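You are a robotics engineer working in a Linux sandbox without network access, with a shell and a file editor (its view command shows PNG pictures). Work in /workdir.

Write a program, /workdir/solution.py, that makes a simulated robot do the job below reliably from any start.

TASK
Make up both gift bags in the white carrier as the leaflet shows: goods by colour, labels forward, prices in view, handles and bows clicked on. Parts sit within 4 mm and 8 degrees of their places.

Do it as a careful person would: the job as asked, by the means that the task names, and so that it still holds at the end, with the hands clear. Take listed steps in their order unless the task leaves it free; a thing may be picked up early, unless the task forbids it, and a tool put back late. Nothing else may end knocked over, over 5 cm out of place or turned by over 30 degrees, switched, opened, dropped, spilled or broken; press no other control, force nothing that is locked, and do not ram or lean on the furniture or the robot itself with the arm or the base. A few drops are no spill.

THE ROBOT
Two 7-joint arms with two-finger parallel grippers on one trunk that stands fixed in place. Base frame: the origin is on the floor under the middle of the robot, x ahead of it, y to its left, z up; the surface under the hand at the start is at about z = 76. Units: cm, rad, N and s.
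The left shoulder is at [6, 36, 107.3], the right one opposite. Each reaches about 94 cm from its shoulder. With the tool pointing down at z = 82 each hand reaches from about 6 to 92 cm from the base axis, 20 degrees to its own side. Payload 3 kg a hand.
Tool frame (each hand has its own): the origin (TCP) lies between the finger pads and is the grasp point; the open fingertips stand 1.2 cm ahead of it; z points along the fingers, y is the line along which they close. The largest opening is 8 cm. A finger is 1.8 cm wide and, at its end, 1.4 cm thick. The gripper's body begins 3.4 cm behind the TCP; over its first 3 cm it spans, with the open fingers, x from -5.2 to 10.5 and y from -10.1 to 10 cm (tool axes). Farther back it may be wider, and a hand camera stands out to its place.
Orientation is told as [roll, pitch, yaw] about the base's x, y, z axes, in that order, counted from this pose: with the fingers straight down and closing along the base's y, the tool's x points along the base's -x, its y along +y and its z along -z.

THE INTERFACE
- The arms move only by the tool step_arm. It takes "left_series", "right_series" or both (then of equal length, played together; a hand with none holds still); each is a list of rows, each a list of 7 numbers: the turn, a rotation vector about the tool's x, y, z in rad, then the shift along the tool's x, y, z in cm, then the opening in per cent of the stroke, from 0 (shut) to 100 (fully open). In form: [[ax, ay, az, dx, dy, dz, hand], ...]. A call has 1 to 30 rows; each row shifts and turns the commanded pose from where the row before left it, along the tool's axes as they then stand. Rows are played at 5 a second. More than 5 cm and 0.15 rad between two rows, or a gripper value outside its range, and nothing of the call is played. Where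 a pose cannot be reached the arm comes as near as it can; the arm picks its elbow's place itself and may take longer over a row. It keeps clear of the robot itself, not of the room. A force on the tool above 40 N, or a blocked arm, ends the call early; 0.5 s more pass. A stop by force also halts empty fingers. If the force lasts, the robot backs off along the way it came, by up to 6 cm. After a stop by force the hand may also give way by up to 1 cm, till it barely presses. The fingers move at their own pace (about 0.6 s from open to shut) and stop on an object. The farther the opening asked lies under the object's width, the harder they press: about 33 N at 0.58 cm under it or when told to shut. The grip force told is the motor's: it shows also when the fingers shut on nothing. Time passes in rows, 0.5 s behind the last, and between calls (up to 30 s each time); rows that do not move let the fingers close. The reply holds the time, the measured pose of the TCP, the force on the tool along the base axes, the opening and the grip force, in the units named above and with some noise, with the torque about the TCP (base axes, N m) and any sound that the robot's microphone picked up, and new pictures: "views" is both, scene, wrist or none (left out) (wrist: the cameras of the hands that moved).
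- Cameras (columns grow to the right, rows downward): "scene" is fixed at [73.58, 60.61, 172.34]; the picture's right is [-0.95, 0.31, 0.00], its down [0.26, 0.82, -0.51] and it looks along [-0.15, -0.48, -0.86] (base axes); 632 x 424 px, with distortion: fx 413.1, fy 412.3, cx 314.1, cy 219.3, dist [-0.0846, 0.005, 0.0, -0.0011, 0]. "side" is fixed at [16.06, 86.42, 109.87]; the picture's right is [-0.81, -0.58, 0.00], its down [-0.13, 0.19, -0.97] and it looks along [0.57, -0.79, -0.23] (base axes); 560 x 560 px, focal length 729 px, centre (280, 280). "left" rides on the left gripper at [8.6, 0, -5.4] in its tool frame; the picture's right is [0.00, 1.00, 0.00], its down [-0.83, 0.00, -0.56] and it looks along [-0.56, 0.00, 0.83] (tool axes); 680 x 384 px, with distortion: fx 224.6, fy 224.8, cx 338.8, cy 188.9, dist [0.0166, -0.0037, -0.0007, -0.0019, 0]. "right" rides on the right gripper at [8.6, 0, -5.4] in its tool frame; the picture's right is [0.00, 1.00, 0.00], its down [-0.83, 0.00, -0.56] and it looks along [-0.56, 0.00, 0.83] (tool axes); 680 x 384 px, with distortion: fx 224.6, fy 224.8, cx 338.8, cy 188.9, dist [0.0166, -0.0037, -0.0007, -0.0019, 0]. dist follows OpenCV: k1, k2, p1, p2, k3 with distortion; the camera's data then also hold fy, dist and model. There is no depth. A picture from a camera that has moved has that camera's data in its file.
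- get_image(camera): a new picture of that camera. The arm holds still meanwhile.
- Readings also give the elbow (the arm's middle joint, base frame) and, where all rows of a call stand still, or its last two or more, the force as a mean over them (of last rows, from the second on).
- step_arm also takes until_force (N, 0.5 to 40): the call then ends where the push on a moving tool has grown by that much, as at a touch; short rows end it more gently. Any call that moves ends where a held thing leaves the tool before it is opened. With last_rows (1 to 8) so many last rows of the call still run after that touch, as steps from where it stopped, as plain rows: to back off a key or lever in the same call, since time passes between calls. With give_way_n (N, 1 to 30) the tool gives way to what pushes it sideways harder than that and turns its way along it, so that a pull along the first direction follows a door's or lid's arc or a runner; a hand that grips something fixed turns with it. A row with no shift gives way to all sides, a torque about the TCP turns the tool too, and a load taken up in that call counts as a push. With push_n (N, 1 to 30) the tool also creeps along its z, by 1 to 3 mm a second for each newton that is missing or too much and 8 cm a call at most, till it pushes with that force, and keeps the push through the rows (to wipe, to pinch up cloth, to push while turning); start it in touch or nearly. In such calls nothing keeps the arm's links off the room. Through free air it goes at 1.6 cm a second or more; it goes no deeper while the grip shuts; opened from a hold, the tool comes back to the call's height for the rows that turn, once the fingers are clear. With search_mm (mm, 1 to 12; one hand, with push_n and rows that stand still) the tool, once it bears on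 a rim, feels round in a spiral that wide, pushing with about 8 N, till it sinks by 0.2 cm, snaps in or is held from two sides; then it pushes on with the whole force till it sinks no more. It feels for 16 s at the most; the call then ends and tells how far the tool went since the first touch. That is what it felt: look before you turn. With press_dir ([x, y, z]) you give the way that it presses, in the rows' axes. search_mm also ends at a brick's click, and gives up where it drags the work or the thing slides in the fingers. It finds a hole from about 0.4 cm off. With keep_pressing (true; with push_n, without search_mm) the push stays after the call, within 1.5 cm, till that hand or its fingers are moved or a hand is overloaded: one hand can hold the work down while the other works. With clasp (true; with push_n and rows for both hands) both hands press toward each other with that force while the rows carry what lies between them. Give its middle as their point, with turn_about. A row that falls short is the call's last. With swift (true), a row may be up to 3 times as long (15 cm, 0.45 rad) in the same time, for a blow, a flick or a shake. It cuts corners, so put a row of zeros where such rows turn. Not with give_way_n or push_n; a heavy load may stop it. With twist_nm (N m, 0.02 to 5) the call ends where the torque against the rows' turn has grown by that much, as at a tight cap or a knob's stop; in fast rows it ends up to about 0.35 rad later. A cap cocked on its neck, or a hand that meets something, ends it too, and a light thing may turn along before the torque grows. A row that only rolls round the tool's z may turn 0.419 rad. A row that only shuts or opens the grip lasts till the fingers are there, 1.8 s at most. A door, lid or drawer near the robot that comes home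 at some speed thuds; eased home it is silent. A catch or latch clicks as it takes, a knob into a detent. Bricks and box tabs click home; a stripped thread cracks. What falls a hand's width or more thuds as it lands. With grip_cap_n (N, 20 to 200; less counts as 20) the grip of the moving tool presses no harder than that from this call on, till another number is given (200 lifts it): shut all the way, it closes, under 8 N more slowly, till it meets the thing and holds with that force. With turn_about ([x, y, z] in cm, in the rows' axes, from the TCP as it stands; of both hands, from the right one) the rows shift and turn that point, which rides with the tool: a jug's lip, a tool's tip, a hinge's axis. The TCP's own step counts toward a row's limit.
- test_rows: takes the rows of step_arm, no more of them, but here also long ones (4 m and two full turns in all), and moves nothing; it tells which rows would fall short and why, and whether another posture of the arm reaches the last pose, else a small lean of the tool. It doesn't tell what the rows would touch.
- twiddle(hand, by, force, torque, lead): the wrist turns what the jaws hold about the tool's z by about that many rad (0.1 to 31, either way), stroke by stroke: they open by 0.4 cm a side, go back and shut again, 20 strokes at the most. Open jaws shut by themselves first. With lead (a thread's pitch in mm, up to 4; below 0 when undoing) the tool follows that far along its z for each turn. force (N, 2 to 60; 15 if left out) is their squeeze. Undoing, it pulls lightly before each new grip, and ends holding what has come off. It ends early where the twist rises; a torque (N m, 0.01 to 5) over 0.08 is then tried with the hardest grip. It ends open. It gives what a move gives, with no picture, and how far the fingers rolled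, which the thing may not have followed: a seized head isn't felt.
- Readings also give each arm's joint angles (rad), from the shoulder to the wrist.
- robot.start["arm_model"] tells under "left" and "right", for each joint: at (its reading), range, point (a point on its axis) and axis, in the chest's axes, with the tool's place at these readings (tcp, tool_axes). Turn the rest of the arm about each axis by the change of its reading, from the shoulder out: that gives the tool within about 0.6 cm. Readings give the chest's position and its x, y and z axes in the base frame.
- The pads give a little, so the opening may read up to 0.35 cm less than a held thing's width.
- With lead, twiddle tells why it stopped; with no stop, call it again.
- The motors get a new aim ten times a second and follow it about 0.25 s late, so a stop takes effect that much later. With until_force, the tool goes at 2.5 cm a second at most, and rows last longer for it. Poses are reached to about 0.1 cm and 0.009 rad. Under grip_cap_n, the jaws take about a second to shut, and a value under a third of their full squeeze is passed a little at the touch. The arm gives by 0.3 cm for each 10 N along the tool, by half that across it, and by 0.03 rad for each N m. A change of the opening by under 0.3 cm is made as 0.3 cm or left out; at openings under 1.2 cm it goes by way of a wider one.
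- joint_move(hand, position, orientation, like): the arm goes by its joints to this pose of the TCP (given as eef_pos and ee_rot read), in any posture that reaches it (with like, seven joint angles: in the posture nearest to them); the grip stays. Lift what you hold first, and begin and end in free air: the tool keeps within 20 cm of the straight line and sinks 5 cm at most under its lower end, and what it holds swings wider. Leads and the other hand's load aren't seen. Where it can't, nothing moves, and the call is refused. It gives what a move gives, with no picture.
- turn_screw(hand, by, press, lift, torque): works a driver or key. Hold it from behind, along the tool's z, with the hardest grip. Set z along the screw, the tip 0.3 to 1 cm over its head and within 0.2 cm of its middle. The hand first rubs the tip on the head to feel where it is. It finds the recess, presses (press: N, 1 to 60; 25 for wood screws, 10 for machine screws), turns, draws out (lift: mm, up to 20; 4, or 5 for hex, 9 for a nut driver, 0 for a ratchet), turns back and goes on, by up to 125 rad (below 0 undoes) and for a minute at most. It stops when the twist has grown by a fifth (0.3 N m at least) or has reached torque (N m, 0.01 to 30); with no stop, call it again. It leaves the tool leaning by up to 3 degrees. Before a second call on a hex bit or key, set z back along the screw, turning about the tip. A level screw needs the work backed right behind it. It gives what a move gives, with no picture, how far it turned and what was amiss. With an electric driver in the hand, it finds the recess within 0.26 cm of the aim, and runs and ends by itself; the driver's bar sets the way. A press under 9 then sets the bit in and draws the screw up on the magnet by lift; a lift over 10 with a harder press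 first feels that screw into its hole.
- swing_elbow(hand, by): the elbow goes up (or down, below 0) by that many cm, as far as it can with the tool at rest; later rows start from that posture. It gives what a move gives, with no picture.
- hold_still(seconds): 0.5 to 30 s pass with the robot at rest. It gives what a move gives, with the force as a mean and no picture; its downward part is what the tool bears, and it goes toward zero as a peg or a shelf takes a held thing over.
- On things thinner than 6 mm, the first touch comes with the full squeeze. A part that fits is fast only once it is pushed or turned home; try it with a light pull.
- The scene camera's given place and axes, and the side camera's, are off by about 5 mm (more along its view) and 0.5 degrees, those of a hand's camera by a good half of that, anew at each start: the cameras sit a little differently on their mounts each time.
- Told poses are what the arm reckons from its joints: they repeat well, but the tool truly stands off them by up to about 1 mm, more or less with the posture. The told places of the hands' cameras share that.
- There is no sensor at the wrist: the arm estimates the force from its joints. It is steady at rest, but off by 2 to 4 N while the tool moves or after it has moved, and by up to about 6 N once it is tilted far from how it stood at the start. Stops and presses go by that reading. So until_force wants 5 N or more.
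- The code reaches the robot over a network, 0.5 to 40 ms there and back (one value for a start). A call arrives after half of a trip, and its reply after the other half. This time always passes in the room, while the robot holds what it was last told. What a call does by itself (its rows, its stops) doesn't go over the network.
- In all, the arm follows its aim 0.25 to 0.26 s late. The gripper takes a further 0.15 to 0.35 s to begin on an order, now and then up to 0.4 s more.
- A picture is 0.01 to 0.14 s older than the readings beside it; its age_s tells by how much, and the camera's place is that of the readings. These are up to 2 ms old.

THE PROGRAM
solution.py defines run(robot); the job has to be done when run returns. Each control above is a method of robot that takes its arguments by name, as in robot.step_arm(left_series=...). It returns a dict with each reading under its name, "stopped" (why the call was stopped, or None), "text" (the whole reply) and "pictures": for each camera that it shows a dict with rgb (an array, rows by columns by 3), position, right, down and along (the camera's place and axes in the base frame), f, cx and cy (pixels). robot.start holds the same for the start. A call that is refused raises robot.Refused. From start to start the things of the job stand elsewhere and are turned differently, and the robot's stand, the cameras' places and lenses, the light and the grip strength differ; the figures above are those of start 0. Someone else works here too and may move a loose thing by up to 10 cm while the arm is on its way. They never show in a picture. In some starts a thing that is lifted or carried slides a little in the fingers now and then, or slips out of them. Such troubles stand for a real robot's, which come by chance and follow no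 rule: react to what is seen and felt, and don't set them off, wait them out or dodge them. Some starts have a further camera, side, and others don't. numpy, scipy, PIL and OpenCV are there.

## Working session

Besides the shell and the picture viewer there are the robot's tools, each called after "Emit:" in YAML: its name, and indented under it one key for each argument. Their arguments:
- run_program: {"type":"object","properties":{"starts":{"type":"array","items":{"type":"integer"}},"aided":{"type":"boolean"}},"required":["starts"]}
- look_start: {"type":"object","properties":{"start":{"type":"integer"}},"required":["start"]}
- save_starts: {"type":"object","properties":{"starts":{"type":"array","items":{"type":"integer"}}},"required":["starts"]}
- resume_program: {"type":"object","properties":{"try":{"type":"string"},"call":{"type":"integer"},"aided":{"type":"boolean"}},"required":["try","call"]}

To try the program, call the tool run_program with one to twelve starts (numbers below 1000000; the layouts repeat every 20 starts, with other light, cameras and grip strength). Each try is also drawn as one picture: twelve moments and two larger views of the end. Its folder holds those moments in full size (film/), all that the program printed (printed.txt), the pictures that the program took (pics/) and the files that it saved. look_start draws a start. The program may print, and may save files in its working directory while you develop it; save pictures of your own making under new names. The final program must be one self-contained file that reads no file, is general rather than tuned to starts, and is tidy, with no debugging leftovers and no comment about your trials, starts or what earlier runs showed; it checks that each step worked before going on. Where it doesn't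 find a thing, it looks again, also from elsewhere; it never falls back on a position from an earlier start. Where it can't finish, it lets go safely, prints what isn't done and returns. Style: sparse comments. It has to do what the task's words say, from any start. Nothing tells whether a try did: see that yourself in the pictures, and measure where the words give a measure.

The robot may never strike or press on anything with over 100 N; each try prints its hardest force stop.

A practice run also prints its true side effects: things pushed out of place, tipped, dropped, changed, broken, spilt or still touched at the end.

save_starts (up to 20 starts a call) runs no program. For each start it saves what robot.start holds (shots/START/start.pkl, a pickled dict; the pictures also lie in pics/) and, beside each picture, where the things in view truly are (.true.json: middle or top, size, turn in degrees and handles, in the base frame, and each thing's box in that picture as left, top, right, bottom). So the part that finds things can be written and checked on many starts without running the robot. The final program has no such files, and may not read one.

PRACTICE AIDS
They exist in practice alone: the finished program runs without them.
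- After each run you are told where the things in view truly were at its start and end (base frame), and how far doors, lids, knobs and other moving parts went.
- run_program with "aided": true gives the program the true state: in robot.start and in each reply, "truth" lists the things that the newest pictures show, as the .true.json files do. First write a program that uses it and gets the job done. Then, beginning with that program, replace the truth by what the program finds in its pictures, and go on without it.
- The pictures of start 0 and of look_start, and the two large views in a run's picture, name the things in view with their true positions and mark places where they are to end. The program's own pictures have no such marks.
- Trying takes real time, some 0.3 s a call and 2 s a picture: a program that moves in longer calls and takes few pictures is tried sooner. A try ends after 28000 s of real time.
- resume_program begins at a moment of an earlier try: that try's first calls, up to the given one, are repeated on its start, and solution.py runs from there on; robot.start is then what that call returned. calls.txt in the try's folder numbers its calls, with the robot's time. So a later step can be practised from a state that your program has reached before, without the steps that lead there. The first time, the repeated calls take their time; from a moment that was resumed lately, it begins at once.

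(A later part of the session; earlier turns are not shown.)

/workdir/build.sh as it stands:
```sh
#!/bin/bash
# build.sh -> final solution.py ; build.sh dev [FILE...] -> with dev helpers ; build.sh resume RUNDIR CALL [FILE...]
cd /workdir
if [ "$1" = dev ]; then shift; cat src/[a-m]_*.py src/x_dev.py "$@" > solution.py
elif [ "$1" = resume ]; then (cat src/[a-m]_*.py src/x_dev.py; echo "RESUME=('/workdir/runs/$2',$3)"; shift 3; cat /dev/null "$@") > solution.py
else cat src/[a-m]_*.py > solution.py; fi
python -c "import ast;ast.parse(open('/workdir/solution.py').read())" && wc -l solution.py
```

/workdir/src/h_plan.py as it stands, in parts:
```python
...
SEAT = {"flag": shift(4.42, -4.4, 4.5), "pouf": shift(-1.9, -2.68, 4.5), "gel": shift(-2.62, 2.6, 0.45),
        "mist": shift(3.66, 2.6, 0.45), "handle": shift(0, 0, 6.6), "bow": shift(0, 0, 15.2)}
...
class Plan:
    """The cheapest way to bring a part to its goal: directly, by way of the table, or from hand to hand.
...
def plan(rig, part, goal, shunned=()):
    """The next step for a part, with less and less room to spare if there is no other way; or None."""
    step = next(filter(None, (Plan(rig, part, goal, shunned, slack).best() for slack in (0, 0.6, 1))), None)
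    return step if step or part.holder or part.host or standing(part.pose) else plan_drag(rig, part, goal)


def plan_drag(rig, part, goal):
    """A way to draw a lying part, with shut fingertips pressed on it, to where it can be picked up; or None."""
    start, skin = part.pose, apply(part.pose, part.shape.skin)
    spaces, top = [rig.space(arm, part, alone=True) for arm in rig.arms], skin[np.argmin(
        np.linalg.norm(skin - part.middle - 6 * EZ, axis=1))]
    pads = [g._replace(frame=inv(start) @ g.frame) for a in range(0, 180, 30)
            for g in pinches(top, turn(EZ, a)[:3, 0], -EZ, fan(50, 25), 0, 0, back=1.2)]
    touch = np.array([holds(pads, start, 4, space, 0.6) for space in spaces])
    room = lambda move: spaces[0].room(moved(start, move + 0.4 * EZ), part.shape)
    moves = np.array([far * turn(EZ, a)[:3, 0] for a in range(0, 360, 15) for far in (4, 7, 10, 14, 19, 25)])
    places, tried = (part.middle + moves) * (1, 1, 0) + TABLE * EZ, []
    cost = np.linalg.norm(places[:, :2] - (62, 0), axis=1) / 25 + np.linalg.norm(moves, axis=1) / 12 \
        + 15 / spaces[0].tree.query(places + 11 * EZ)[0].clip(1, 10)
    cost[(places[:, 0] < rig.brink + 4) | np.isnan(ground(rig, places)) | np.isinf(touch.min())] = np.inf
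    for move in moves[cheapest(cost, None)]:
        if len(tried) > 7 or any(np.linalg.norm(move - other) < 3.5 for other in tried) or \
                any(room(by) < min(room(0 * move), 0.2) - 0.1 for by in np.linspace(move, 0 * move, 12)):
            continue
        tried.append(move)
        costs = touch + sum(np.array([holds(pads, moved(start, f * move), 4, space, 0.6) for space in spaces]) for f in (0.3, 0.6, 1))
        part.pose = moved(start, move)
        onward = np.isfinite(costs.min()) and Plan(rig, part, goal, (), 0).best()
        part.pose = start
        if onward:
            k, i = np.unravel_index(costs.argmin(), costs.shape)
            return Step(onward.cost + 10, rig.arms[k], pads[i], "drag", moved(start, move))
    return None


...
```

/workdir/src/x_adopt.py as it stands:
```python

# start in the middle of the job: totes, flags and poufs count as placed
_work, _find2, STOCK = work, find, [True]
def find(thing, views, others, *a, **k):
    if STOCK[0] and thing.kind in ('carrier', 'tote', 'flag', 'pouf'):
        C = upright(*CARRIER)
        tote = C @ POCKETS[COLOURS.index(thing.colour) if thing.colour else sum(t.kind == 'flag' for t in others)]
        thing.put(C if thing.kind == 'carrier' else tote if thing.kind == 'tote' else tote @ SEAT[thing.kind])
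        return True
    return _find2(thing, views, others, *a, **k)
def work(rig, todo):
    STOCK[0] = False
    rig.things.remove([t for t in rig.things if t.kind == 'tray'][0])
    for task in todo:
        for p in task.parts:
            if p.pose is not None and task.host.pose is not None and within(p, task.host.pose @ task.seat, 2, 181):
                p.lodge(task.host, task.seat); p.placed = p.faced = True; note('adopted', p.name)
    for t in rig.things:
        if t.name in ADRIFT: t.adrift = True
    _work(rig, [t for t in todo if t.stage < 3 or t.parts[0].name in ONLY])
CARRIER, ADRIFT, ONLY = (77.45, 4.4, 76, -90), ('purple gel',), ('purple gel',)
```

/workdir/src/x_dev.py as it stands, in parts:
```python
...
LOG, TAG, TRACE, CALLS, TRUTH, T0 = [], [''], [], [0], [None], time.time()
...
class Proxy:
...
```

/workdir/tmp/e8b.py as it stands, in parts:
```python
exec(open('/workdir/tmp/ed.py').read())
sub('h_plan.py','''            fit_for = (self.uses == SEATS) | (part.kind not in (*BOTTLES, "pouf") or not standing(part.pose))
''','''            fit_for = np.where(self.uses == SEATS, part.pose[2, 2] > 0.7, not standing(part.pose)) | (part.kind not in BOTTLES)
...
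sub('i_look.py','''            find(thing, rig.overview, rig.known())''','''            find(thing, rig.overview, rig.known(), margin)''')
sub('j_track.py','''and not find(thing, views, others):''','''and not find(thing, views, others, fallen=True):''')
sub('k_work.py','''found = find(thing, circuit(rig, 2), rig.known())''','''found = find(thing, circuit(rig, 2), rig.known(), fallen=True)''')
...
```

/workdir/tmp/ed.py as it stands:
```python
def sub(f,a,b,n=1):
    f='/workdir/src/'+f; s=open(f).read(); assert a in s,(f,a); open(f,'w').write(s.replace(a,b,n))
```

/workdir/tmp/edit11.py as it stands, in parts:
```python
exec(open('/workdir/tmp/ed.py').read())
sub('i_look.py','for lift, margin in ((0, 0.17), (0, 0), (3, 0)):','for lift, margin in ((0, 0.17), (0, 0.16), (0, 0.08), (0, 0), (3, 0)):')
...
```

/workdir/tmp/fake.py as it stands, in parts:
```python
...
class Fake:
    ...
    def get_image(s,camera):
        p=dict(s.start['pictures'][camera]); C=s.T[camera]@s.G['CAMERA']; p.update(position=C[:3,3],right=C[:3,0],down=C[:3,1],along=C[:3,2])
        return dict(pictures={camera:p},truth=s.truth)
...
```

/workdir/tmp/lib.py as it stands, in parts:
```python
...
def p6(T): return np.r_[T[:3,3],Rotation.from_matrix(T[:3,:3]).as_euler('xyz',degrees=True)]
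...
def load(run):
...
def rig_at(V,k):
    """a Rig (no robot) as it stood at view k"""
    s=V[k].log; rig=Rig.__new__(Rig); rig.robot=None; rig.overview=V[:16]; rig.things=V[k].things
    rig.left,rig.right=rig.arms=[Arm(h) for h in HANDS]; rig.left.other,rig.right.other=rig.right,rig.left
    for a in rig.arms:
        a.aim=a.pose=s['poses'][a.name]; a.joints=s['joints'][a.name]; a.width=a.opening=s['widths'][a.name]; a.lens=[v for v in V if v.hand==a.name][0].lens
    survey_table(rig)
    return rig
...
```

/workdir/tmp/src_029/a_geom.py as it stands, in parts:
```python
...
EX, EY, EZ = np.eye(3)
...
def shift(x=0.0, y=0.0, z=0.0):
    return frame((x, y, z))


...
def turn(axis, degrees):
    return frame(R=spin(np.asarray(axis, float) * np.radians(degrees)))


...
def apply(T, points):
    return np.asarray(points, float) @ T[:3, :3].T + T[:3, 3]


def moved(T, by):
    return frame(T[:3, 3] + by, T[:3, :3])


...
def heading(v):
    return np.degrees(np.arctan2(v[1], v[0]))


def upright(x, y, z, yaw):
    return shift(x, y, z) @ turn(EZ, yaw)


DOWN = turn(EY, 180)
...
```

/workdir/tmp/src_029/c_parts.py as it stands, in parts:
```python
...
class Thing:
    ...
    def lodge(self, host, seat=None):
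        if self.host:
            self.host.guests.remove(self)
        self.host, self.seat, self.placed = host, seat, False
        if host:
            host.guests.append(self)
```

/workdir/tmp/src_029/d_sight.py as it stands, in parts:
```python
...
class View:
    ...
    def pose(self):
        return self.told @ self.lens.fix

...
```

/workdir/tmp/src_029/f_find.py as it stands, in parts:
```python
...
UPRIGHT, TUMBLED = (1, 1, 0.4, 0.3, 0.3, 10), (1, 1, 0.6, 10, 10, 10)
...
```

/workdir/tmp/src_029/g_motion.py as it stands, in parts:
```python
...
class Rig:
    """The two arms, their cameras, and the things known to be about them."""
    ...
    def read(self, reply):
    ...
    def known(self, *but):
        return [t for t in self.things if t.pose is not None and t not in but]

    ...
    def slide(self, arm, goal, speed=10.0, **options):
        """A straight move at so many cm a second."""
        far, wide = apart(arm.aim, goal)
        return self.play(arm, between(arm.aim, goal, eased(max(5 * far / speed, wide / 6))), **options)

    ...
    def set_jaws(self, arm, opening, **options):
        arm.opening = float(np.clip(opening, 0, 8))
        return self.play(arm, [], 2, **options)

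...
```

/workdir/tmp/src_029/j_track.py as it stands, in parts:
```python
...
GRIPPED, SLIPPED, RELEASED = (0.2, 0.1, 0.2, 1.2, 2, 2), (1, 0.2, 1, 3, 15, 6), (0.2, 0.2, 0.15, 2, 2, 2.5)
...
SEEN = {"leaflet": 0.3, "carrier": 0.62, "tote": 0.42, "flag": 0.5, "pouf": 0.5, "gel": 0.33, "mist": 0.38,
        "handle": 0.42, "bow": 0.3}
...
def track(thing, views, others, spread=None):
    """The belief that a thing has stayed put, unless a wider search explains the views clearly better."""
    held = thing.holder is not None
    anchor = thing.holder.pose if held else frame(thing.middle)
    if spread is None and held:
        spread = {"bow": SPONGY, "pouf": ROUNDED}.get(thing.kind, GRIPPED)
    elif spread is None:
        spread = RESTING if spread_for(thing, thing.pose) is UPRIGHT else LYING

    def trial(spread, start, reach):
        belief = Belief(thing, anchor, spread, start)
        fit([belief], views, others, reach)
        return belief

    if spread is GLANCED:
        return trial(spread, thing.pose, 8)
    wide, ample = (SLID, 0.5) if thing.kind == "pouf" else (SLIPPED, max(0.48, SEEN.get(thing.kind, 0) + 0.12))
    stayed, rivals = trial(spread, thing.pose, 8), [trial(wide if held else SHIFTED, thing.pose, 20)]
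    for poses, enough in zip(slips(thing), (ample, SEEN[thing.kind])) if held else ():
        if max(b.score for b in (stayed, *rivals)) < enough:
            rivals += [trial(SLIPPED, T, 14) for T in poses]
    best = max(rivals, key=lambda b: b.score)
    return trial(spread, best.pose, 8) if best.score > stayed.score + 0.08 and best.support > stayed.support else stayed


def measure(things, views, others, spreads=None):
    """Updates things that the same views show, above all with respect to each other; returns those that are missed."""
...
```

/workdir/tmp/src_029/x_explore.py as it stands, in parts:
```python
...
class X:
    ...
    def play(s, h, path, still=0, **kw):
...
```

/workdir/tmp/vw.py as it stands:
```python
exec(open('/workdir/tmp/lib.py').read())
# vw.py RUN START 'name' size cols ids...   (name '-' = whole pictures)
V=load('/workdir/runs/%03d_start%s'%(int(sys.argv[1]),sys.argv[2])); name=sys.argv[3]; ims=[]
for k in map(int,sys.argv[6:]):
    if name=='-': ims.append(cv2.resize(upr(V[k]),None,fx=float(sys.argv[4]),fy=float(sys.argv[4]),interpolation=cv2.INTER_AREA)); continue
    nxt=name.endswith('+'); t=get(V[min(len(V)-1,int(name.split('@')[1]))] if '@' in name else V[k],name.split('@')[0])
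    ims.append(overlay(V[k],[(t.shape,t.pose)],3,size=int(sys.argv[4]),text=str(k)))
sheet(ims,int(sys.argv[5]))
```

```bash
cd /workdir && cat > tmp/e.py <<'EOF'
exec(open('/workdir/tmp/ed.py').read())
sub('h_plan.py','Plan(rig, part, goal, (), 0).best()','Plan(rig, part, goal, (), 0.8).best()')
sub('h_plan.py','len(tried) > 7','len(tried) > 11')
sub('j_track.py','''    best = max(rivals, key=lambda b: b.score)
    return trial(spread, best.pose, 8) if''','''    if thing.kind == "pouf" and thing.host and stayed.score < SEEN["pouf"]:
        rivals += [trial(TUMBLED, thing.pose @ shift(0, 0, 1.5) @ turn(EX, -a) @ shift(0, 0, -1.5), 14) for a in (20, 35)]
    best = max(rivals, key=lambda b: b.score)
    return trial(spread, best.pose, 8) if''')
EOF
python tmp/e.py; sed -n 60,172p src/d_sight.py; cat > tmp/t.py <<'EOF'
exec(open('tmp/lib.py').read())
V=load(31); rig=rig_at(V,50); by={t.name:t for t in rig.things}; part=by['purple gel']; goal=by['purple tote'].pose@SEAT['gel']
t=time.time(); st=plan(rig,part,goal); print(time.time()-t,st and (st.action,st.arm.name,apply(st.pose,part.shape.middle)))
p=by['purple pouf']; p.lodge(by['purple tote'],SEAT['pouf']); T=p.pose
for vs in (V[41:46],V[48:53]):
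    p.pose=T; print(measure([p,p.host],vs,rig.known(p,p.host),(RELEASED,None)),p.middle,p6(p.pose)[3:],p.clarity)
EOF
python tmp/t.py
```

```text
    def shows(self, points, bodies=(), grow=0.15):
        pixels = self.project(points)
        shown = ((pixels > 4) & (pixels < self.size - (5, 26))).all(1)
        for shape, T in (*self.screens, *bodies):
            if shown.any():
                shown[shown] = ~shape.hides(T, self.pose[:3, 3], points[shown], grow)
        return shown


# ---------------------------------------------------------------- fitting shapes to pictures

def outline(shape, T, eye):
    """The edges of a shape that show from the eye: points, tangents, inward hints, looks, and which bound it."""
    e = shape.edges
    toward = apply(inv(T), eye) - e[:, :3]
    one, other = (toward * e[:, 6:9]).sum(1) > 0, (toward * e[:, 9:12]).sum(1) > 0
    bend = (e[:, 6:9] * e[:, 9:12]).sum(1)
    keep = (one != other) | (one & other & ((bend < 0.5) | (bend > 0.99995)))
    keep[keep] = ~shape.hides(T, eye, apply(T, e[keep, :3]), -0.03)
    e, R = e[keep], T[:3, :3].T
    return apply(T, e[:, :3]), e[:, 3:6] @ R, -(e[:, 6:9] + e[:, 9:12]) @ R, e[:, 12], (one != other)[keep]


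def edge_cues(thing, T, view, bodies, reach):
    """For each edge point in view: the picture's normal there, and where and how strongly edges lie along it."""
    points, tangents, inward, looks, bounding = outline(thing.shape, T, view.pose[:3, 3])
    pixels = view.project(points)
    along = view.project(points + 0.01 * tangents) - pixels
    keep = view.shows(points, bodies) & (np.linalg.norm(along, axis=1) > 1e-4 * view.K[0, 0] / 3)
    if keep.sum() < 3:
        return None
    points, pixels, along, looks, bounding = points[keep], pixels[keep], unit(along[keep]), looks[keep], bounding[keep]
    normals = along[:, ::-1] * (1, -1)
    inward = view.project(points + 0.01 * inward[keep]) - pixels
    normals *= np.where((normals * inward).sum(1, keepdims=True) > 0, -1, 1)
    steps = np.arange(-reach - 3, reach + 4.0)
    grid, rgb = pixels[:, None] + steps[:, None] * normals[:, None], view.rgb
    profile = sum(sample(rgb, grid + k * along[:, None]) for k in (-1.5, 0, 1.5)) / 3
    slope = np.linalg.norm(profile[:, 3:-1] - profile[:, 1:-3], axis=2)
    before, here, after = slope[:, :-2], slope[:, 1:-1], slope[:, 2:]
    peak = (here > before) & (here >= after)
    offsets = steps[3:-3] + 0.5 * (after - before) / np.maximum(2 * here - before - after, 1e-6) * peak
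    contrast = here / (profile[:, 3:-3].mean(2) + 0.25)
    weights = peak * contrast ** 2 / (contrast ** 2 + 0.08 ** 2)
    if thing.colour and (looks == TINT).any():
        own = tint(profile, thing.colour)
        inside, outside = own[:, 1:-5], own[:, 6:]
        gate = np.where(bounding[:, None], inside * (1 - 0.7 * outside), np.minimum(inside, outside) * 0.6)
        weights *= np.where(looks[:, None] == TINT, gate, 0.6)
    return points, pixels, normals, offsets, weights


def adjoint(T, centre):
    """Maps a small motion in the frame T to one in world axes about the centre."""
    R, A = T[:3, :3], np.zeros((6, 6))
    A[:3, :3], A[3:, 3:], A[:3, 3:] = R, R, np.cross(T[:3, 3] - centre, R.T).T
    return A


class Belief:
    """A frame that a thing is tied to, and how far (cm, degrees) it may be off along and about that frame's axes."""

    def __init__(self, thing, anchor, spread, start=None):
        self.thing, self.anchor, self.spread = thing, anchor, np.array(spread) * ([1] * 3 + [np.pi / 180] * 3)
        self.prior = self.pose = thing.pose if start is None else start
        self.score = self.support = 0.0


def fit(beliefs, views, others=(), reach=12, play=0.04):
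    """Moves the beliefs, and each camera a little, till the things' edges and prints meet those in the views."""
    centre, n = beliefs[0].thing.middle, len(beliefs)
    about = lambda x: shift(*centre) @ twist(x) @ shift(*-centre)
    drift = np.zeros((len(views), 6))
    for blur in [b for b in (reach / 2.5, reach / 6) if b > 1.5] + [1.2]:
        cues = []
        for i, belief in enumerate(beliefs):
            bodies = [(t.shape, t.pose) for t in others] + [(b.thing.shape, b.pose) for b in beliefs if b is not belief]
            for j, view in enumerate(views):
                T = about(-drift[j]) @ belief.pose
                for cue in (edge_cues(belief.thing, T, view, bodies, int(2.5 * blur + 1)),
                            *(p.cues(T, view, bodies, 2.5 * blur + 1) for p in belief.thing.prints)):
                    if cue is not None:
                        cues.append((i, j, apply(inv(T), cue[0]), *cue[1:]))
        for sigma in blur * np.array([1, 1, 0.85, 0.7, 0.6, 0.5]):
            H, g, tally = np.zeros((6 * (n + len(views)),) * 2), np.zeros(6 * (n + len(views))), np.zeros((n, 2))
            for i, j, local, pixels, normals, offsets, weights in cues:
                view, points = views[j], apply(about(-drift[j]) @ beliefs[i].pose, local)
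                now, C = view.project(points), view.pose
                miss = offsets - ((now - pixels) * normals).sum(1, keepdims=True)
                odds = weights * np.exp(-0.5 * (miss / sigma) ** 2)
                total = odds.sum(1)
                trust, miss = total / (total + 0.1), (odds * miss).sum(1) / (total + 1e-9)
                pull = np.c_[normals * view.K[0, 0], -(normals * (now - view.K[:2, 2])).sum(1)] @ C[:3, :3].T
                pull /= ((points - C[:3, 3]) @ C[:3, 2])[:, None]
                J = np.c_[pull, np.cross(points - centre, pull)]
                w = trust * min(1, 120 / len(points)) / (0.7 + 0.3 * sigma) ** 2
                rows = np.r_[6 * i:6 * i + 6, 6 * (n + j):6 * (n + j) + 6]
                J = np.c_[J, -J]
                H[np.ix_(rows, rows)] += J.T @ (J * w[:, None])
                g[rows] += J.T @ (w * miss)
                tally[i] += np.minimum(total / 0.25, 1).sum(), len(points)
            ties = [(b.anchor, b.spread, shift(*-centre) @ b.pose @ inv(b.prior) @ shift(*centre)) for b in beliefs]
            ties += [(v.pose, np.array([play] * 3 + [0.001] * 3), twist(x)) for v, x in zip(views, drift)]
            for k, (anchor, spread, gone) in enumerate(ties):
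                W = np.linalg.inv(adjoint(anchor, centre)) / spread[:, None]
                H[6 * k:6 * k + 6, 6 * k:6 * k + 6] += W.T @ W
                g[6 * k:6 * k + 6] -= W.T @ W @ np.r_[gone[:3, 3], rotvec(gone)]
            step = np.linalg.solve(H, g).reshape(-1, 6)
            drift += step[n:]
            for belief, x, (met, seen) in zip(beliefs, step, tally):
                belief.pose, belief.score, belief.support = about(x) @ belief.pose, met / max(seen, 10), met
    return drift
6.2185516357421875 ('drag', 'right', array([64.09, 13.89, 78.18]))
[] [76.29 15.29 85.81] [-38.38   0.02 -87.01] 1.2514329649775764
[] [76.34 15.31 85.85] [-37.59  -0.03 -88.02] 1.4858648198309727
```

```bash
cd /workdir; ./build.sh dev src/x_adopt.py
```

```text
2513 solution.py
```

Emit:
resume_program:
  try: "029_start192"
  call: 238
  aided: true

```text
start 192: the program ran to its end; ended at 1321 s after 346 calls; force stops 0; side effects: none; picture: runs/032_start192/film.png
truly, at the start (base frame, cm): white bag carrier middle [77.4, 4.4, 77.2], turned -90.0 degrees; purple gift tote middle [82.4, 42.7, 81.5], turned -90.0 degrees; violet shower gel middle [66.8, -37.6, 85.3], turned -94.0 degrees; violet body mist middle [81.1, -29.7, 86.5], turned -91.0 degrees; purple rose pouf middle [66.1, 27.7, 81.4], turned -90.0 degrees; price flag middle [80.7, 27.0, 81.5], turned -90.0 degrees; orange gift tote middle [68.6, 42.7, 81.5], turned -90.0 degrees; citrus shower gel middle [75.0, -38.1, 85.3], turned -94.0 degrees; citrus body mist middle [69.3, -30.5, 86.5], turned -3.0 degrees; orange rose pouf middle [73.7, 27.7, 81.4], turned -90.0 degrees; price flag middle [86.2, 27.0, 81.5], turned -90.0 degrees; purple tote handle middle [85.4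, -29.3, 85.0], turned -94.0 degrees; purple clip bow middle [67.9, -20.0, 80.9], turned -94.0 degrees; orange tote handle middle [90.9, -29.7, 85.0], turned -94.0 degrees; orange clip bow middle [78.0, -23.4, 78.8], turned 48.0 degrees; bag board middle [75.5, 36.5, 77.5], turned -90.0 degrees
truly, at the end (base frame, cm): white bag carrier middle [77.5, 4.4, 77.2], turned -90.0 degrees; purple gift tote middle [77.7, 13.3, 81.7], turned -90.0 degrees; violet shower gel middle [80.4, 16.0, 85.9], turned -90.0 degrees; violet body mist middle [81.1, -29.7, 86.5], turned -91.0 degrees; purple rose pouf middle [75.1, 15.2, 86.1], turned -90.0 degrees; price flag middle [73.1, -8.8, 86.2], turned -91.0 degrees; orange gift tote middle [77.5, -4.4, 81.7], turned -90.0 degrees; citrus shower gel middle [75.0, -38.1, 85.3], turned -94.0 degrees; citrus body mist middle [69.3, -30.5, 86.5], turned -3.0 degrees; orange rose pouf middle [75.1, -2.5, 86.1], turned -93.0 degrees; price flag middle [73.0, 8.9, 86.2], turned -90.0 degrees; purple tote handle middle [85.4, -29.3, 85.0], turned -94.0 degrees; purple clip bow middle [67.9, -20.0, 80.9], turned -94.0 degrees; orange tote handle middle [90.9, -29.7, 85.0], turned -94.0 degrees; orange clip bow middle [78.0, -23.4, 78.8], turned 48.0 degrees; water glass middle [65.0, -58.3, 81.3], turned -90.0 degrees
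the purple gel could not be taken
the purple gel could not be taken
Not done: orange gel onto orange tote, purple mist onto purple tote, orange mist onto orange tote, purple handle onto purple tote, orange handle onto orange tote, purple bow onto purple handle, orange bow onto orange handle
real 1044s calls 346
```

```bash
cd /workdir; grep -v " view \|    fit \|    find" runs/032_start192/trace.txt | awk '/ drag|fetch|rest|seat/{c=14} {if($0!~/^  #/ || c-->0) print}' | sed -n '8,150p' | cut -c1-175 | grep -v "^  #.* [lr] [0-9][0-9]  \["
```

```text
checkpoint 36
 purple gel seek
 purple gel jolted
 flag verify
 flag verify
 purple pouf verify
 orange pouf verify
 = purple gel None False real 273s
PURPLE POUF INSTALL
checkpoint 96
 purple pouf fetch left rest c14.4 w4.0 [-0.96 0.00 7.13|158.0 20.0 -180.0]
  #99 724.7 l 3  [78.58 17.52 91.83] F [-0.1 -0.1 -0.9] w 6.52 
  #100 726.8 l 8 {'until_force': 7} [77.96 16.72 89.  ] F [-1.1 -2.8  1.9] w 6.52 
  #101 728.7 l 7 {'until_force': 6} [77.48 16.17 87.57] F [-0.5 -1.3  0.4] w 6.52 
  #102 730.7 l 2  [77.29 16.04 88.2 ] F [-7.3 -2.2  9.6] w 3.82 
  #103 732.9 l 8  [77.51 16.17 93.98] F [-2.5 -2.5 -1.7] w 3.74 
 purple pouf hand_over left pass c9.5 w4.0 [-0.83 -0.55 7.42|158.7 20.5 179.5]
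  #105 741.3 l 5  [ 65.84   2.35 101.09] F [-1.7 -5.1 -0.7] w 3.67 
  #114 757.2 r 3  [ 62.87  -6.2  101.22] F [-1.4 -0.6 -0.9] w 5.36 
  #115 759.2 r 7 {'until_force': 7} [ 63.42  -3.24 100.75] F [ 0.1 -1.7 -3.2] w 5.36 
  #116 760.9 r 6 {'until_force': 6} [ 63.68  -1.87 100.66] F [ 1.3 -0.5 -2.1] w 5.36 
 purple pouf hand_over right pass c3.9 w4.0 [-0.04 0.06 2.63|1.2 0.2 0.4]
 purple pouf seat
  #139 811.8 l 8  [75.03 15.61 94.49] F [-1.4 -0.1 -0.4] w 3.92 
  #146 830.2 l 2  [75.1  15.48 94.5 ] F [-0.5 -0.8 -0.2] w 3.92 
  #147 831.1 l 2 {'until_force': 6} [74.99 15.53 94.52] F [-1.2 -3.2 -0.5] w 3.92 
  #148 833.0 l 7 {'until_force': 6} [75.02 15.53 91.85] F [-0.3  0.7 -1.5] w 3.92 
  #149 834.5 l 5 {'until_force': 6} [75.09 15.47 90.93] F [-1.1  0.1 -1.7] w 3.92 
  #150 836.4 l 7 {'until_force': 6} [75.02 15.51 89.77] F [-2.4 -0.2  0. ] w 3.92 
  #151 837.5 l 3 {'until_force': 6} [75.05 15.51 88.86] F [-1.6 -0.2 -0.9] w 3.92 
  #152 839.6 l 10 {'until_force': 6} [75.11 15.51 88.07] F [ 0.7 -1.7  0.9] w 3.92 stopped in row 8 (left hand): the force on the tool changed by as much as was asked; the com
   height -0.06
  #153 840.9 l 2  [75.1  15.51 88.07] F [ 0.7 -1.8  0.4] w 5.44 
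 purple pouf verify
 = purple pouf [-0.04 0.08 0.00|1.0 0.3 -2.0] True real 471s
PURPLE GEL INSTALL
checkpoint 156
 purple gel inspect
 purple gel drag right drag c23.8 w0.0 [0.24 3.34 8.46|89.7 -0.0 -22.9]
  #172 900.1 r 7  [67.3   7.81 83.5 ] F [-0.7 -0.5 -1.6] w 0.0 
  #173 902.6 r 11 {'until_force': 6} [67.27  7.84 81.85] F [-1.2  1.3  1.6] w 0.0 stopped in row 10 (right hand): the force on the tool changed by as much as was asked; the co
  #174 905.1 r 10 {'push_n': 9, 'press_dir': [0.43, -0.0, 0.9]} [63.83 13.92 81.78] F [-0.6 -1.1  7.3] w 0.0 
  #175 907.4 r 9  [63.71 13.84 85.24] F [-0.8  1.  -0.8] w 0.0 
 purple gel seek
  #188 944.3 l 9  [ 52.1   46.33 102.6 ] F [-2.2 -0.3 -0.7] w 7.99 
 purple gel inspect
 purple gel fetch left rest c14.3 w3.6 [0.00 0.00 15.25|180.0 44.0 102.0]
  #236 1061.6 l 4  [65.06 24.81 82.42] F [-0.4 -2.9 -1.6] w 5.0 
  #238 1062.8 l 3  [64.77 23.48 81.3 ] F [-0.6 -2.5  0.4] w 5.0 
  #239 1064.7 l 7 {'until_force': 7} [64.61 21.54 79.41] F [ 0.7 -0.4  1.7] w 5.0 
  #240 1065.9 l 7 {'until_force': 6} [64.62 21.43 79.39] F [-0.8 -2.9  2.4] w 5.0 stopped in row 3 (left hand): the force on the tool changed by as much as was asked; the comm
  #241 1067.1 l 7 {'until_force': 6} [64.61 21.44 79.39] F [-3.3 -3.3  0.2] w 5.0 stopped in row 4 (left hand): the force on the tool changed by as much as was asked; the comm
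  #242 1068.0 l 2  [64.57 21.46 79.44] F [-1.1 -3.8  2.4] w 5.0 
  #243 1069.5 l 5  [64.89 24.72 82.26] F [-1.2 -2.4 -1.9] w 5.0 
   !! fetch Astray the purple gel could not be taken
 purple gel seek
 purple gel inspect
 purple gel fetch left rest c14.1 w3.6 [0.00 0.00 15.25|180.0 -59.0 -90.0]
  #268 1145.4 l 3  [64.12 22.77 82.1 ] F [-1.4 -0.8 -1.4] w 5.0 
  #269 1147.6 l 8 {'until_force': 7} [64.24 21.25 79.61] F [-1.3  1.   3. ] w 5.0 
  #270 1148.8 l 7 {'until_force': 6} [64.26 21.19 79.54] F [-0.1 -2.4  0.4] w 5.0 stopped in row 4 (left hand): the force on the tool changed by as much as was asked; the comm
  #271 1150.0 l 7 {'until_force': 6} [64.24 21.2  79.61] F [-0.4 -3.2 -0.2] w 5.0 stopped in row 3 (left hand): the force on the tool changed by as much as was asked; the comm
  #272 1150.9 l 2  [64.23 21.23 79.64] F [-1.  -0.7  2.3] w 5.0 
  #273 1152.4 l 5  [63.98 23.65 83.27] F [-1.7 -2.2 -2.3] w 5.0 
   !! fetch Astray the purple gel could not be taken
 purple gel seek
 purple gel inspect
 purple gel fetch left rest c14.3 w3.6 [0.00 0.00 15.25|180.0 59.0 102.0]
  #298 1228.6 l 3  [64.94 22.62 81.99] F [ 0.1 -2.8 -1.5] w 5.0 
  #299 1230.7 l 8 {'until_force': 7} [64.51 21.06 79.44] F [-0.2 -2.8 -0.1] w 5.0 
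  #300 1232.4 l 6 {'until_force': 6} [64.37 20.33 78.2 ] F [-3.  -1.8  1.5] w 5.0 
  #301 1234.2 l 2  [64.37 20.33 78.17] F [-1.  -1.3 -2. ] w 3.6 
  #302 1235.7 l 4  [64.28 20.38 80.59] F [-2.  -2.  -4.8] w 3.56 
  #303 1236.8 l 3  [64.3  20.38 80.61] F [-2.7 -2.2 -4.3] w 3.56 
 purple gel rest
  #311 1257.1 l 3 {'until_force': 6} [63.95 -4.03 93.18] F [-2.1 -3.1 -5. ] w 3.56 
  #312 1258.2 l 3 {'until_force': 6} [64.   -4.13 92.17] F [-1.3 -3.8 -6. ] w 3.56 
  #313 1260.3 l 11 {'until_force': 6} [63.95 -4.12 91.23] F [-1.5 -2.8 -2.7] w 3.56 stopped in row 8 (left hand): the force on the tool changed by as much as was asked; the co
  #314 1261.6 l 2  [63.95 -4.12 91.24] F [-1.7 -3.2  0.5] w 4.97 
  #315 1263.5 l 7  [65.66  0.37 94.87] F [-0.9 -2.7 -2.7] w 4.97 
 purple gel fetch left seat c0.7 w3.6 [0.00 0.00 15.25|180.0 0.0 -90.0]
  #320 1274.5 l 2  [64.03 -4.02 97.29] F [-1.3 -1.1 -0.3] w 5.76 
  #322 1275.7 l 3  [64.11 -4.14 95.69] F [-1.7 -0.6  0.6] w 5.76 
  #323 1277.6 l 7 {'until_force': 7} [64.04 -4.08 92.8 ] F [-1.3  0.2  1.5] w 5.76 
  #324 1279.5 l 7 {'until_force': 6} [64.07 -4.21 91.21] F [-0.3 -0.9 -1.1] w 5.76 
  #325 1280.9 l 2  [64.1  -4.1  91.19] F [ 0.4 -0.3 -1.6] w 3.64 
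  #326 1282.2 l 4  [64.06 -4.15 93.7 ] F [-0.5 -1.7 -5.1] w 3.64 
  #327 1283.3 l 3  [64.06 -4.15 93.67] F [-0.6 -1.6 -5.1] w 3.64 
 purple gel seat
```

```bash
cd /workdir && grep -n -A9 "purple gel fetch left rest" runs/032_start192/trace.txt | grep "fit\|view" | cut -c1-200; grep -B1 "purple gel fetch left rest" runs/032_start192/trace.txt | grep find | cut -c1-200; ids=$(grep -A9 "purple gel fetch left rest" runs/032_start192/trace.txt | grep " view " | awk '{print $3}'); python tmp/vw.py 32 192 'purple gel' 380 3 $ids
```

```text
320-  #237 view 95 l
321-    fit [95] purple gel s0.63 n129 d [-0.02 -0.05 -0.11|-0.2 -0.1 -0.2] err [ 0.15 -0.04 -0.01] yaw -0.1 tilt 89.8/90 
357-  #267 view 106 l
358-    fit [106] purple gel s0.37 n60 d [0.04 0.01 0.04|-0.1 0.2 0.0] err [0.09 0.14 0.01] yaw 0.0 tilt 90.0/90 
394-  #297 view 117 l
395-    fit [117] purple gel s0.59 n89 d [-0.02 -0.04 -0.09|-0.1 0.3 -0.2] err [ 0.15  0.   -0.04] yaw 0.2 tilt 90.0/90 
    find purple gel True s0.58 [64.32 5.17 78.24|90.0 3.3 180.0]  err [0.13 0.07 0.04] yaw -0.0 tilt 90.0/90
    find purple gel True s0.62 [64.31 5.20 78.22|90.1 2.7 179.8]  err [0.13 0.1  0.  ] yaw -0.2 tilt 90.1/90
    find purple gel True s0.62 [64.30 5.19 78.22|90.2 2.6 179.8]  err [ 0.13  0.09 -0.01] yaw -0.2 tilt 90.2/90
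```

View /workdir/tmp/o.png

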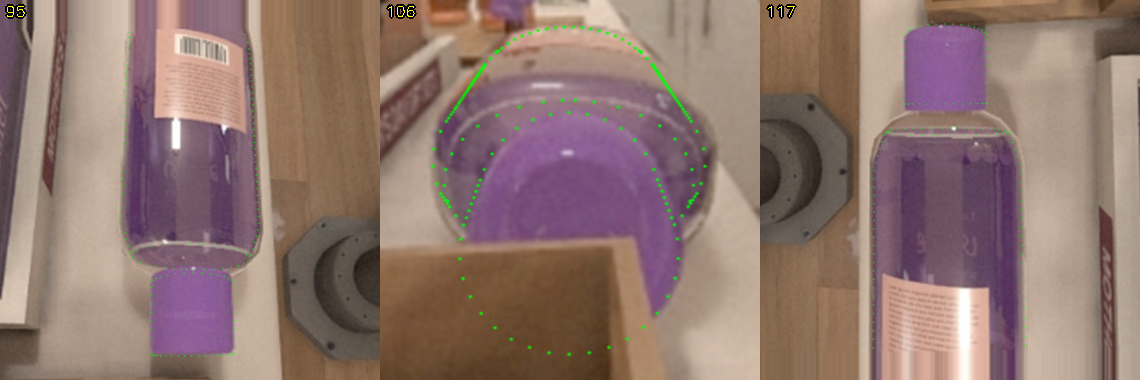

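```bash
cd /workdir && cat > tmp/bows.py <<'EOF'
import glob,re,collections,numpy as np
from scipy.spatial.transform import Rotation
rows=[]
for f in sorted(glob.glob('/workdir/runs/0[1-9][0-9]_start*/trace.txt')):
    r=int(f.split('/')[3][:3])
    if r<18 or r in (20,23,30,31,32): continue
    L=open(f).read().split('\n')
    for i,l in enumerate(L):
        m=re.match(r' \w+ bow fetch (\w+) (\w+) c([\d.]+) w([\d.]+) \[(.*)\|(.*)\]',l)
        if not m: continue
        res='ok'; w=''
        for x in L[i+1:]:
            if re.match(r' \w+ bow fetch| = ',x): break
            if '!!' in x: res=re.sub(r'(purple|orange) |Astray |Trouble |the |bow ','',x.strip()[3:])[:38]; break
            mm=re.match(r'  #\d+ [\d.]+ . 2  .* w ([\d.]+)',x)
            if mm and not w: w=mm[1]
        p=np.array(m[5].split(),float); R=Rotation.from_euler('xyz',np.array(m[6].split(),float),degrees=True).as_matrix()
        rows.append((float(m[4]),m[2],res,w,f.split('/')[3][:3]+f.split('/')[3][9:],p.round(1),R[:,1].round(1),R[:,2].round(1)))
C=collections.defaultdict(collections.Counter)
for r in rows: C[r[0] if r[0]<4 else 'nip',r[1]][r[2]]+=1
for k,v in C.items(): print(k,dict(v))
for r in sorted([r for r in rows if r[0]>4],key=lambda r:r[0]): print(r[0],r[3],r[4],*r[5:],r[2])
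EOF
python tmp/bows.py | cut -c1-330
```

```text
(1.8, 'pass') {'ok': 80, 'fetch no free way for right hand': 4, 'hand_over is not where it was': 1, 'seat did not go in': 4, 'hand_over no free way for left hand': 1}
(3.8, 'seat') {'ok': 24}
(3.8, 'pass') {'hand_over is not where it was': 2, 'ok': 1}
('nip', 'rest') {'rest stopped in row 11 (right hand): h': 1, 'ok': 22, 'fetch slipped out of hand': 3, 'fetch could not be taken': 6, 'fetch stopped in row 4 (left hand): he': 1, 'fetch stopped in row 5 (right hand): h': 2}
(1.8, 'rest') {'ok': 6}
5.2 3.82 01982 [1.6 0.8 1.1] [1.  0.  0.3] [ 0.1 -1.  -0.2] ok
5.4 3.61 01865 [2.  0.7 1.1] [ 0.8 -0.3  0.5] [-0.2 -1.  -0.1] rest stopped in row 11 (right hand): h
5.4 7.07 021125 [2.  0.7 1.1] [ 0.8 -0.3  0.5] [-0.2 -1.  -0.1] fetch slipped out of hand
5.9 3.73 022135 [ 1.7 -0.8  1.7] [-0.9  0.  -0.5] [0. 1. 0.] ok
5.9 4.0 022159 [-1.7  0.8  1.7] [ 0.9 -0.  -0.5] [-0. -1. -0.] ok
5.9 1.71 024139 [-1.8  0.8  1.6] [ 0.9  0.  -0.5] [ 0.1 -1.   0.2] ok
6.0 3.19 01865 [-2.2 -0.2  4.4] [-0.2 -0.3 -0.9] [ 0.4  0.8 -0.3] ok
6.3 7.99 022159 [1.9 0.8 1.9] [0.7 0.  0.7] [ 0. -1.  0.] fetch could not be taken
6.3 7.99 022159 [1.9 0.8 1.9] [0.7 0.  0.7] [ 0. -1.  0.] fetch could not be taken
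6.3 7.99 022159 [2.  0.8 1.8] [ 0.7 -0.   0.7] [-0.2 -1.   0.2] fetch could not be taken
6.7 0.65 01879 [1.6 0.8 2.3] [ 0.7 -0.   0.7] [-0.2 -1.   0.2] fetch slipped out of hand
6.7 4.09 021121 [-2.   0.8  3.1] [-0.2  0.   1. ] [-0. -1.  0.] ok
6.7 4.33 021125 [-2.   0.8  3.1] [ 0.2 -0.  -1. ] [ 0. -1.  0.] ok
6.7 4.42 021129 [1.3 0.8 2.6] [0.7 0.  0.7] [ 0.2 -1.  -0.2] ok
6.7 0.0 021130 [1.6 0.8 2.3] [ 0.7 -0.   0.7] [-0.2 -1.   0.2] fetch could not be taken
6.7 4.61 022159 [1.6 0.8 2.3] [ 0.7 -0.   0.7] [-0.2 -1.   0.2] fetch stopped in row 4 (left hand): he
6.7 1.67 024139 [1.6 0.8 2.3] [ 0.7 -0.   0.7] [-0.2 -1.   0.2] fetch slipped out of hand
6.7 4.36 025164 [-1.6  0.8  2.4] [ 0.7  0.  -0.7] [ 0.2 -1.   0.2] ok
6.7 4.34 025169 [1.3 0.8 2.6] [0.7 0.  0.7] [ 0.2 -1.  -0.2] ok
6.7 4.43 025170 [-2.   0.8  3.1] [-0.2  0.   1. ] [-0. -1.  0.] ok
6.8 4.5 01984 [-1.6  0.2  2.5] [ 0.7  0.  -0.7] [ 0.2 -1.   0.2] ok
6.8 5.2 021124 [-1.6  0.2  2.5] [ 0.7  0.  -0.7] [ 0.2 -1.   0.2] ok
6.9 4.45 024139 [-0.1 -0.8  3.4] [-0.2  0.  -1. ] [0. 1. 0.] fetch stopped in row 5 (right hand): h
6.9 4.45 024139 [-0.2 -0.8  3.5] [-0. -0.  1.] [0.3 1.  0. ] fetch stopped in row 5 (right hand): h
7.0 4.5 01987 [0.1 0.8 3.4] [ 0.2 -0.   1. ] [-0.3 -1.   0.1] ok
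7.0 3.25 021122 [-0.5  0.8  3.5] [0. 0. 1.] [-0.3 -1.   0. ] ok
7.0 4.39 021127 [0.1 0.8 3.4] [ 0.2 -0.   1. ] [-0.3 -1.   0.1] ok
7.0 8.0 021129 [0.1 0.4 3.5] [ 0.2  0.3 -0.9] [ 0.1 -1.  -0.3] fetch could not be taken
7.0 4.46 021130 [-0.4  0.7  3.5] [-0.2 -0.  -1. ] [-0.5 -0.9  0.1] ok
7.0 4.35 022132 [-0.7  0.8  3.5] [-0. -0. -1.] [-0. -1.  0.] ok
7.0 4.35 022132 [-1.4  0.8  3.5] [-0. -0. -1.] [-0. -1.  0.] ok
7.0 4.33 022132 [-1.4  0.8  3.5] [-0. -0. -1.] [-0. -1.  0.] ok
7.0 4.71 024139 [-1.4 -0.3  3.6] [0.  0.3 1. ] [ 0.3  0.9 -0.2] ok
7.0 4.52 025167 [0.1 0.8 3.4] [ 0.2 -0.   1. ] [-0.3 -1.   0.1] ok
7.0 8.0 025169 [0.1 0.4 3.5] [ 0.2  0.3 -0.9] [ 0.1 -1.  -0.3] fetch could not be taken
```

```bash
cd /workdir && cat > src/x_shed.py <<'EOF'

def run(robot):
    rig = Rig(Proxy(robot)); arm = rig.right; ims = []
    def snap(t):
        r = robot.get_image(camera='right'); im = cv2.rotate(r['pictures']['right']['rgb'][..., ::-1].copy(), cv2.ROTATE_180)
        cv2.putText(im, t, (10, 370), 0, 1, (0, 255, 0), 2); ims.append(cv2.resize(im, None, fx=.5, fy=.5))
        print(t, [t['centre'] for t in r['truth'] if t['name'] == 'orange clip bow'], arm.pose[:3, 3])
    try:
        snap('start')
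        top = upright(63, -35, 86, heading(arm.pose[:3, 1]) - 90) @ DOWN
        rig.slide(arm, top); snap('level')
        for what, move in SHED:
            rig.slide(arm, moved(top, (0, 0, -9)), 2.5, until_force=7); snap('down')
            rig.slide(arm, arm.aim @ move, 5, push_n=8); snap(what)
            rig.slide(arm, moved(arm.aim, (0, 0, 5)), 5, still=2); arm.aim = arm.pose
            rig.slide(arm, top); snap('up')
    finally:
        while len(ims) % 4: ims.append(0 * ims[0])
        cv2.imwrite('shed.png', np.vstack([np.hstack(ims[i:i + 4]) for i in range(0, len(ims), 4)])); open('trace.txt', 'w').write('\n'.join(TRACE))
SHED = [('-x', shift(-4, 0, 0)), ('y', shift(0, 4, 0))]
EOF
./build.sh dev src/x_shed.py
```

```text
2512 solution.py
```

Emit:
resume_program:
  try: "029_start184"
  call: 542
  aided: true

```text
start 184: the program ran to its end; ended at 1199 s after 17 calls; force stops 1, the hardest at 43 N; side effects: citrus bow is still touched; picture: runs/033_start184/film.png
truly, at the start (base frame, cm): white bag carrier middle [71.5, -1.1, 77.2], turned -88.0 degrees; purple gift tote middle [77.4, 37.7, 81.5], turned -90.0 degrees; violet shower gel middle [63.8, -42.2, 85.3], turned -90.0 degrees; violet body mist middle [69.4, -32.6, 86.5], turned -162.0 degrees; purple rose pouf middle [61.1, 22.7, 81.4], turned -90.0 degrees; price flag middle [75.7, 22.0, 81.5], turned -90.0 degrees; orange gift tote middle [63.6, 37.7, 81.5], turned -90.0 degrees; citrus shower gel middle [72.0, -42.2, 85.3], turned -90.0 degrees; citrus body mist middle [60.8, -33.3, 86.5], turned -52.0 degrees; orange rose pouf middle [68.7, 22.7, 81.4], turned -90.0 degrees; price flag middle [81.2, 22.0, 81.5], turned -90.0 degrees; purple tote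 handle middle [81.7, -32.7, 85.0], turned -90.0 degrees; purple clip bow middle [60.7, -25.4, 78.6], turned -74.0 degrees; orange tote handle middle [87.2, -32.7, 85.0], turned -90.0 degrees; orange clip bow middle [74.4, -24.9, 78.8], turned 99.0 degrees; bag board middle [70.5, 31.5, 77.5], turned -90.0 degrees
truly, at the end (base frame, cm): white bag carrier middle [71.5, -1.1, 77.2], turned -88.0 degrees; purple gift tote middle [71.4, 7.6, 81.7], turned -88.0 degrees; violet shower gel middle [73.9, 10.5, 85.9], turned -87.0 degrees; violet body mist middle [74.1, 4.0, 87.1], turned -89.0 degrees; purple rose pouf middle [68.7, 9.4, 86.1], turned -89.0 degrees; price flag middle [67.4, -14.4, 86.2], turned -88.0 degrees; orange gift tote middle [71.9, -9.8, 81.7], turned -88.0 degrees; citrus shower gel middle [74.4, -7.1, 85.9], turned -87.0 degrees; citrus body mist middle [74.5, -13.4, 87.1], turned -87.0 degrees; orange rose pouf middle [69.2, -8.1, 86.1], turned -88.0 degrees; price flag middle [67.2, 3.0, 86.2], turned -88.0 degrees; purple tote handle middle [71.4, 7.6, 91.8], turned -88.0 degrees; purple clip bow middle [71.3, 7.6, 102.2], turned -89.0 degrees; orange tote handle middle [71.9, -9.8, 91.8], turned -88.0 degrees; orange clip bow middle [63.2, -36.6, 85.2], turned 111.0 degrees; bottle board middle [75.3, -34.2, 78.4], turned -95.0 degrees
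start [[64.7, -36.9, 85.8]] [ 64.83 -35.29  87.15]
level [[63.2, -36.8, 84.9]] [ 62.98 -34.95  86.01]
down [[63.2, -36.8, 78.4]] [ 62.96 -34.98  79.27]
-x [[59.8, -34.8, 77.8]] [ 59.53 -33.    78.31]
up [[63.3, -36.8, 85.0]] [ 63.   -35.06  85.98]
down [[63.5, -36.7, 77.8]] [ 63.19 -34.92  78.49]
y [[61.4, -40.1, 77.7]] [ 61.08 -38.43  78.37]
up [[63.2, -36.6, 85.2]] [ 62.99 -34.95  86.05]
```

View /workdir/runs/033_start184/shed.png

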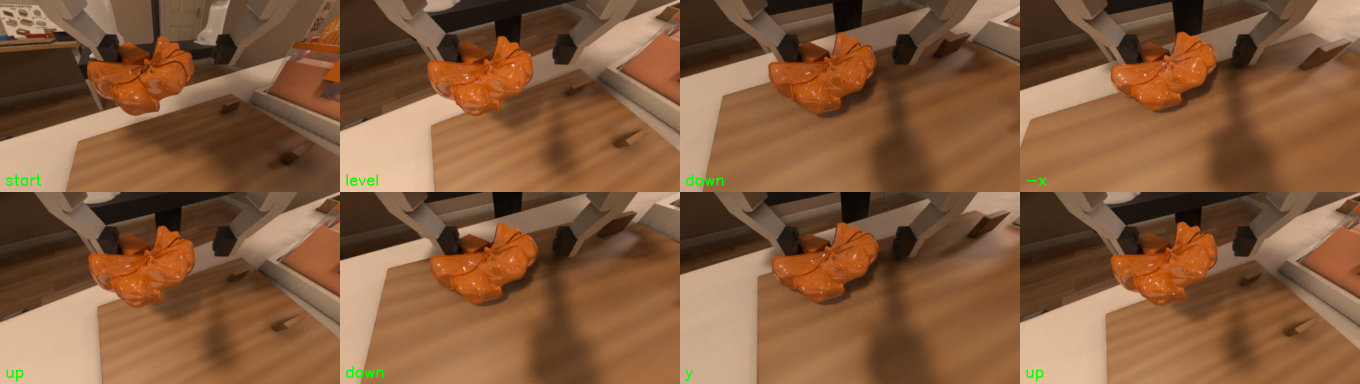

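```bash
cd /workdir && cut -c1-220 runs/033_start184/trace.txt
```

```text
  #1 1179.0 r 5  [ 62.98 -34.95  86.01] F [ 0.2  0.1 -1.6] w 7.96 
  #2 1183.0 r 20 {'until_force': 7} [ 62.96 -34.98  79.27] F [-0.2  0.5  0.5] w 7.96 stopped in row 17 (right hand): the force on the tool changed by as much as was asked; the commanded pose now lies on the row's line, a
  #3 1184.7 r 6 {'push_n': 8} [ 59.53 -33.    78.31] F [-0.8 -0.5  7. ] w 7.98 
  #4 1187.0 r 9  [ 59.49 -32.94  82.97] F [ 0.3  1.2 -1.1] w 7.96 
  #5 1188.4 r 4  [ 63.   -35.06  85.98] F [ 0.9  0.4 -1.6] w 7.96 
  #6 1192.9 r 20 {'until_force': 7} [ 63.19 -34.92  78.49] F [-0.7  0.8  2.4] w 7.97 stopped in row 20 (right hand): the force on the tool changed by as much as was asked; the commanded pose now lies on the row's line, a
  #7 1194.9 r 5 {'push_n': 8} [ 61.08 -38.43  78.37] F [-1.4 -0.5  3.3] w 7.98 stops so far: 1, the hardest at 43 N / stopped in row 5 (right hand): the force on the tool passed its limit at 43 N (the readings are from a
  #8 1197.3 r 9  [ 61.16 -38.4   83.23] F [ 1.1 -0.7 -2. ] w 7.96 stops so far: 1, the hardest at 43 N
  #9 1198.6 r 4  [ 62.99 -34.95  86.05] F [ 0.9 -1.  -2.2] w 7.96 stops so far: 1, the hardest at 43 N
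```

```bash
cd /workdir; cat > tmp/e.py <<'EOF'
s=open('/workdir/src/x_shed.py').read()
a=s.index("        for what, move in SHED:"); b=s.index("    finally:")
s=s[:a]+'''        rig.slide(arm, moved(top, (0, 0, -4)), 2.5)
        rig.set_jaws(arm, 0); snap('shut %.1f' % arm.width)
        rig.set_jaws(arm, 8); rig.play(arm, [], 3); snap('open')
        rig.slide(arm, top); snap('up')
        rig.slide(arm, moved(top, (0, 0, -9)), 2.5, until_force=7)
        rig.set_jaws(arm, 0); snap('shut %.1f' % arm.width)
        rig.slide(arm, arm.aim @ shift(2, 0, 0), 2.5, push_n=6, until_force=20)
        rig.set_jaws(arm, arm.width + 1.2); snap('ajar')
        rig.slide(arm, moved(arm.aim, (0, 0, 5)), 5, still=2); arm.aim = arm.pose; snap('up')
'''+s[b:]
open('/workdir/src/x_shed.py','w').write(s)
EOF
python tmp/e.py; ./build.sh dev src/x_shed.py
```

```text
2516 solution.py
```

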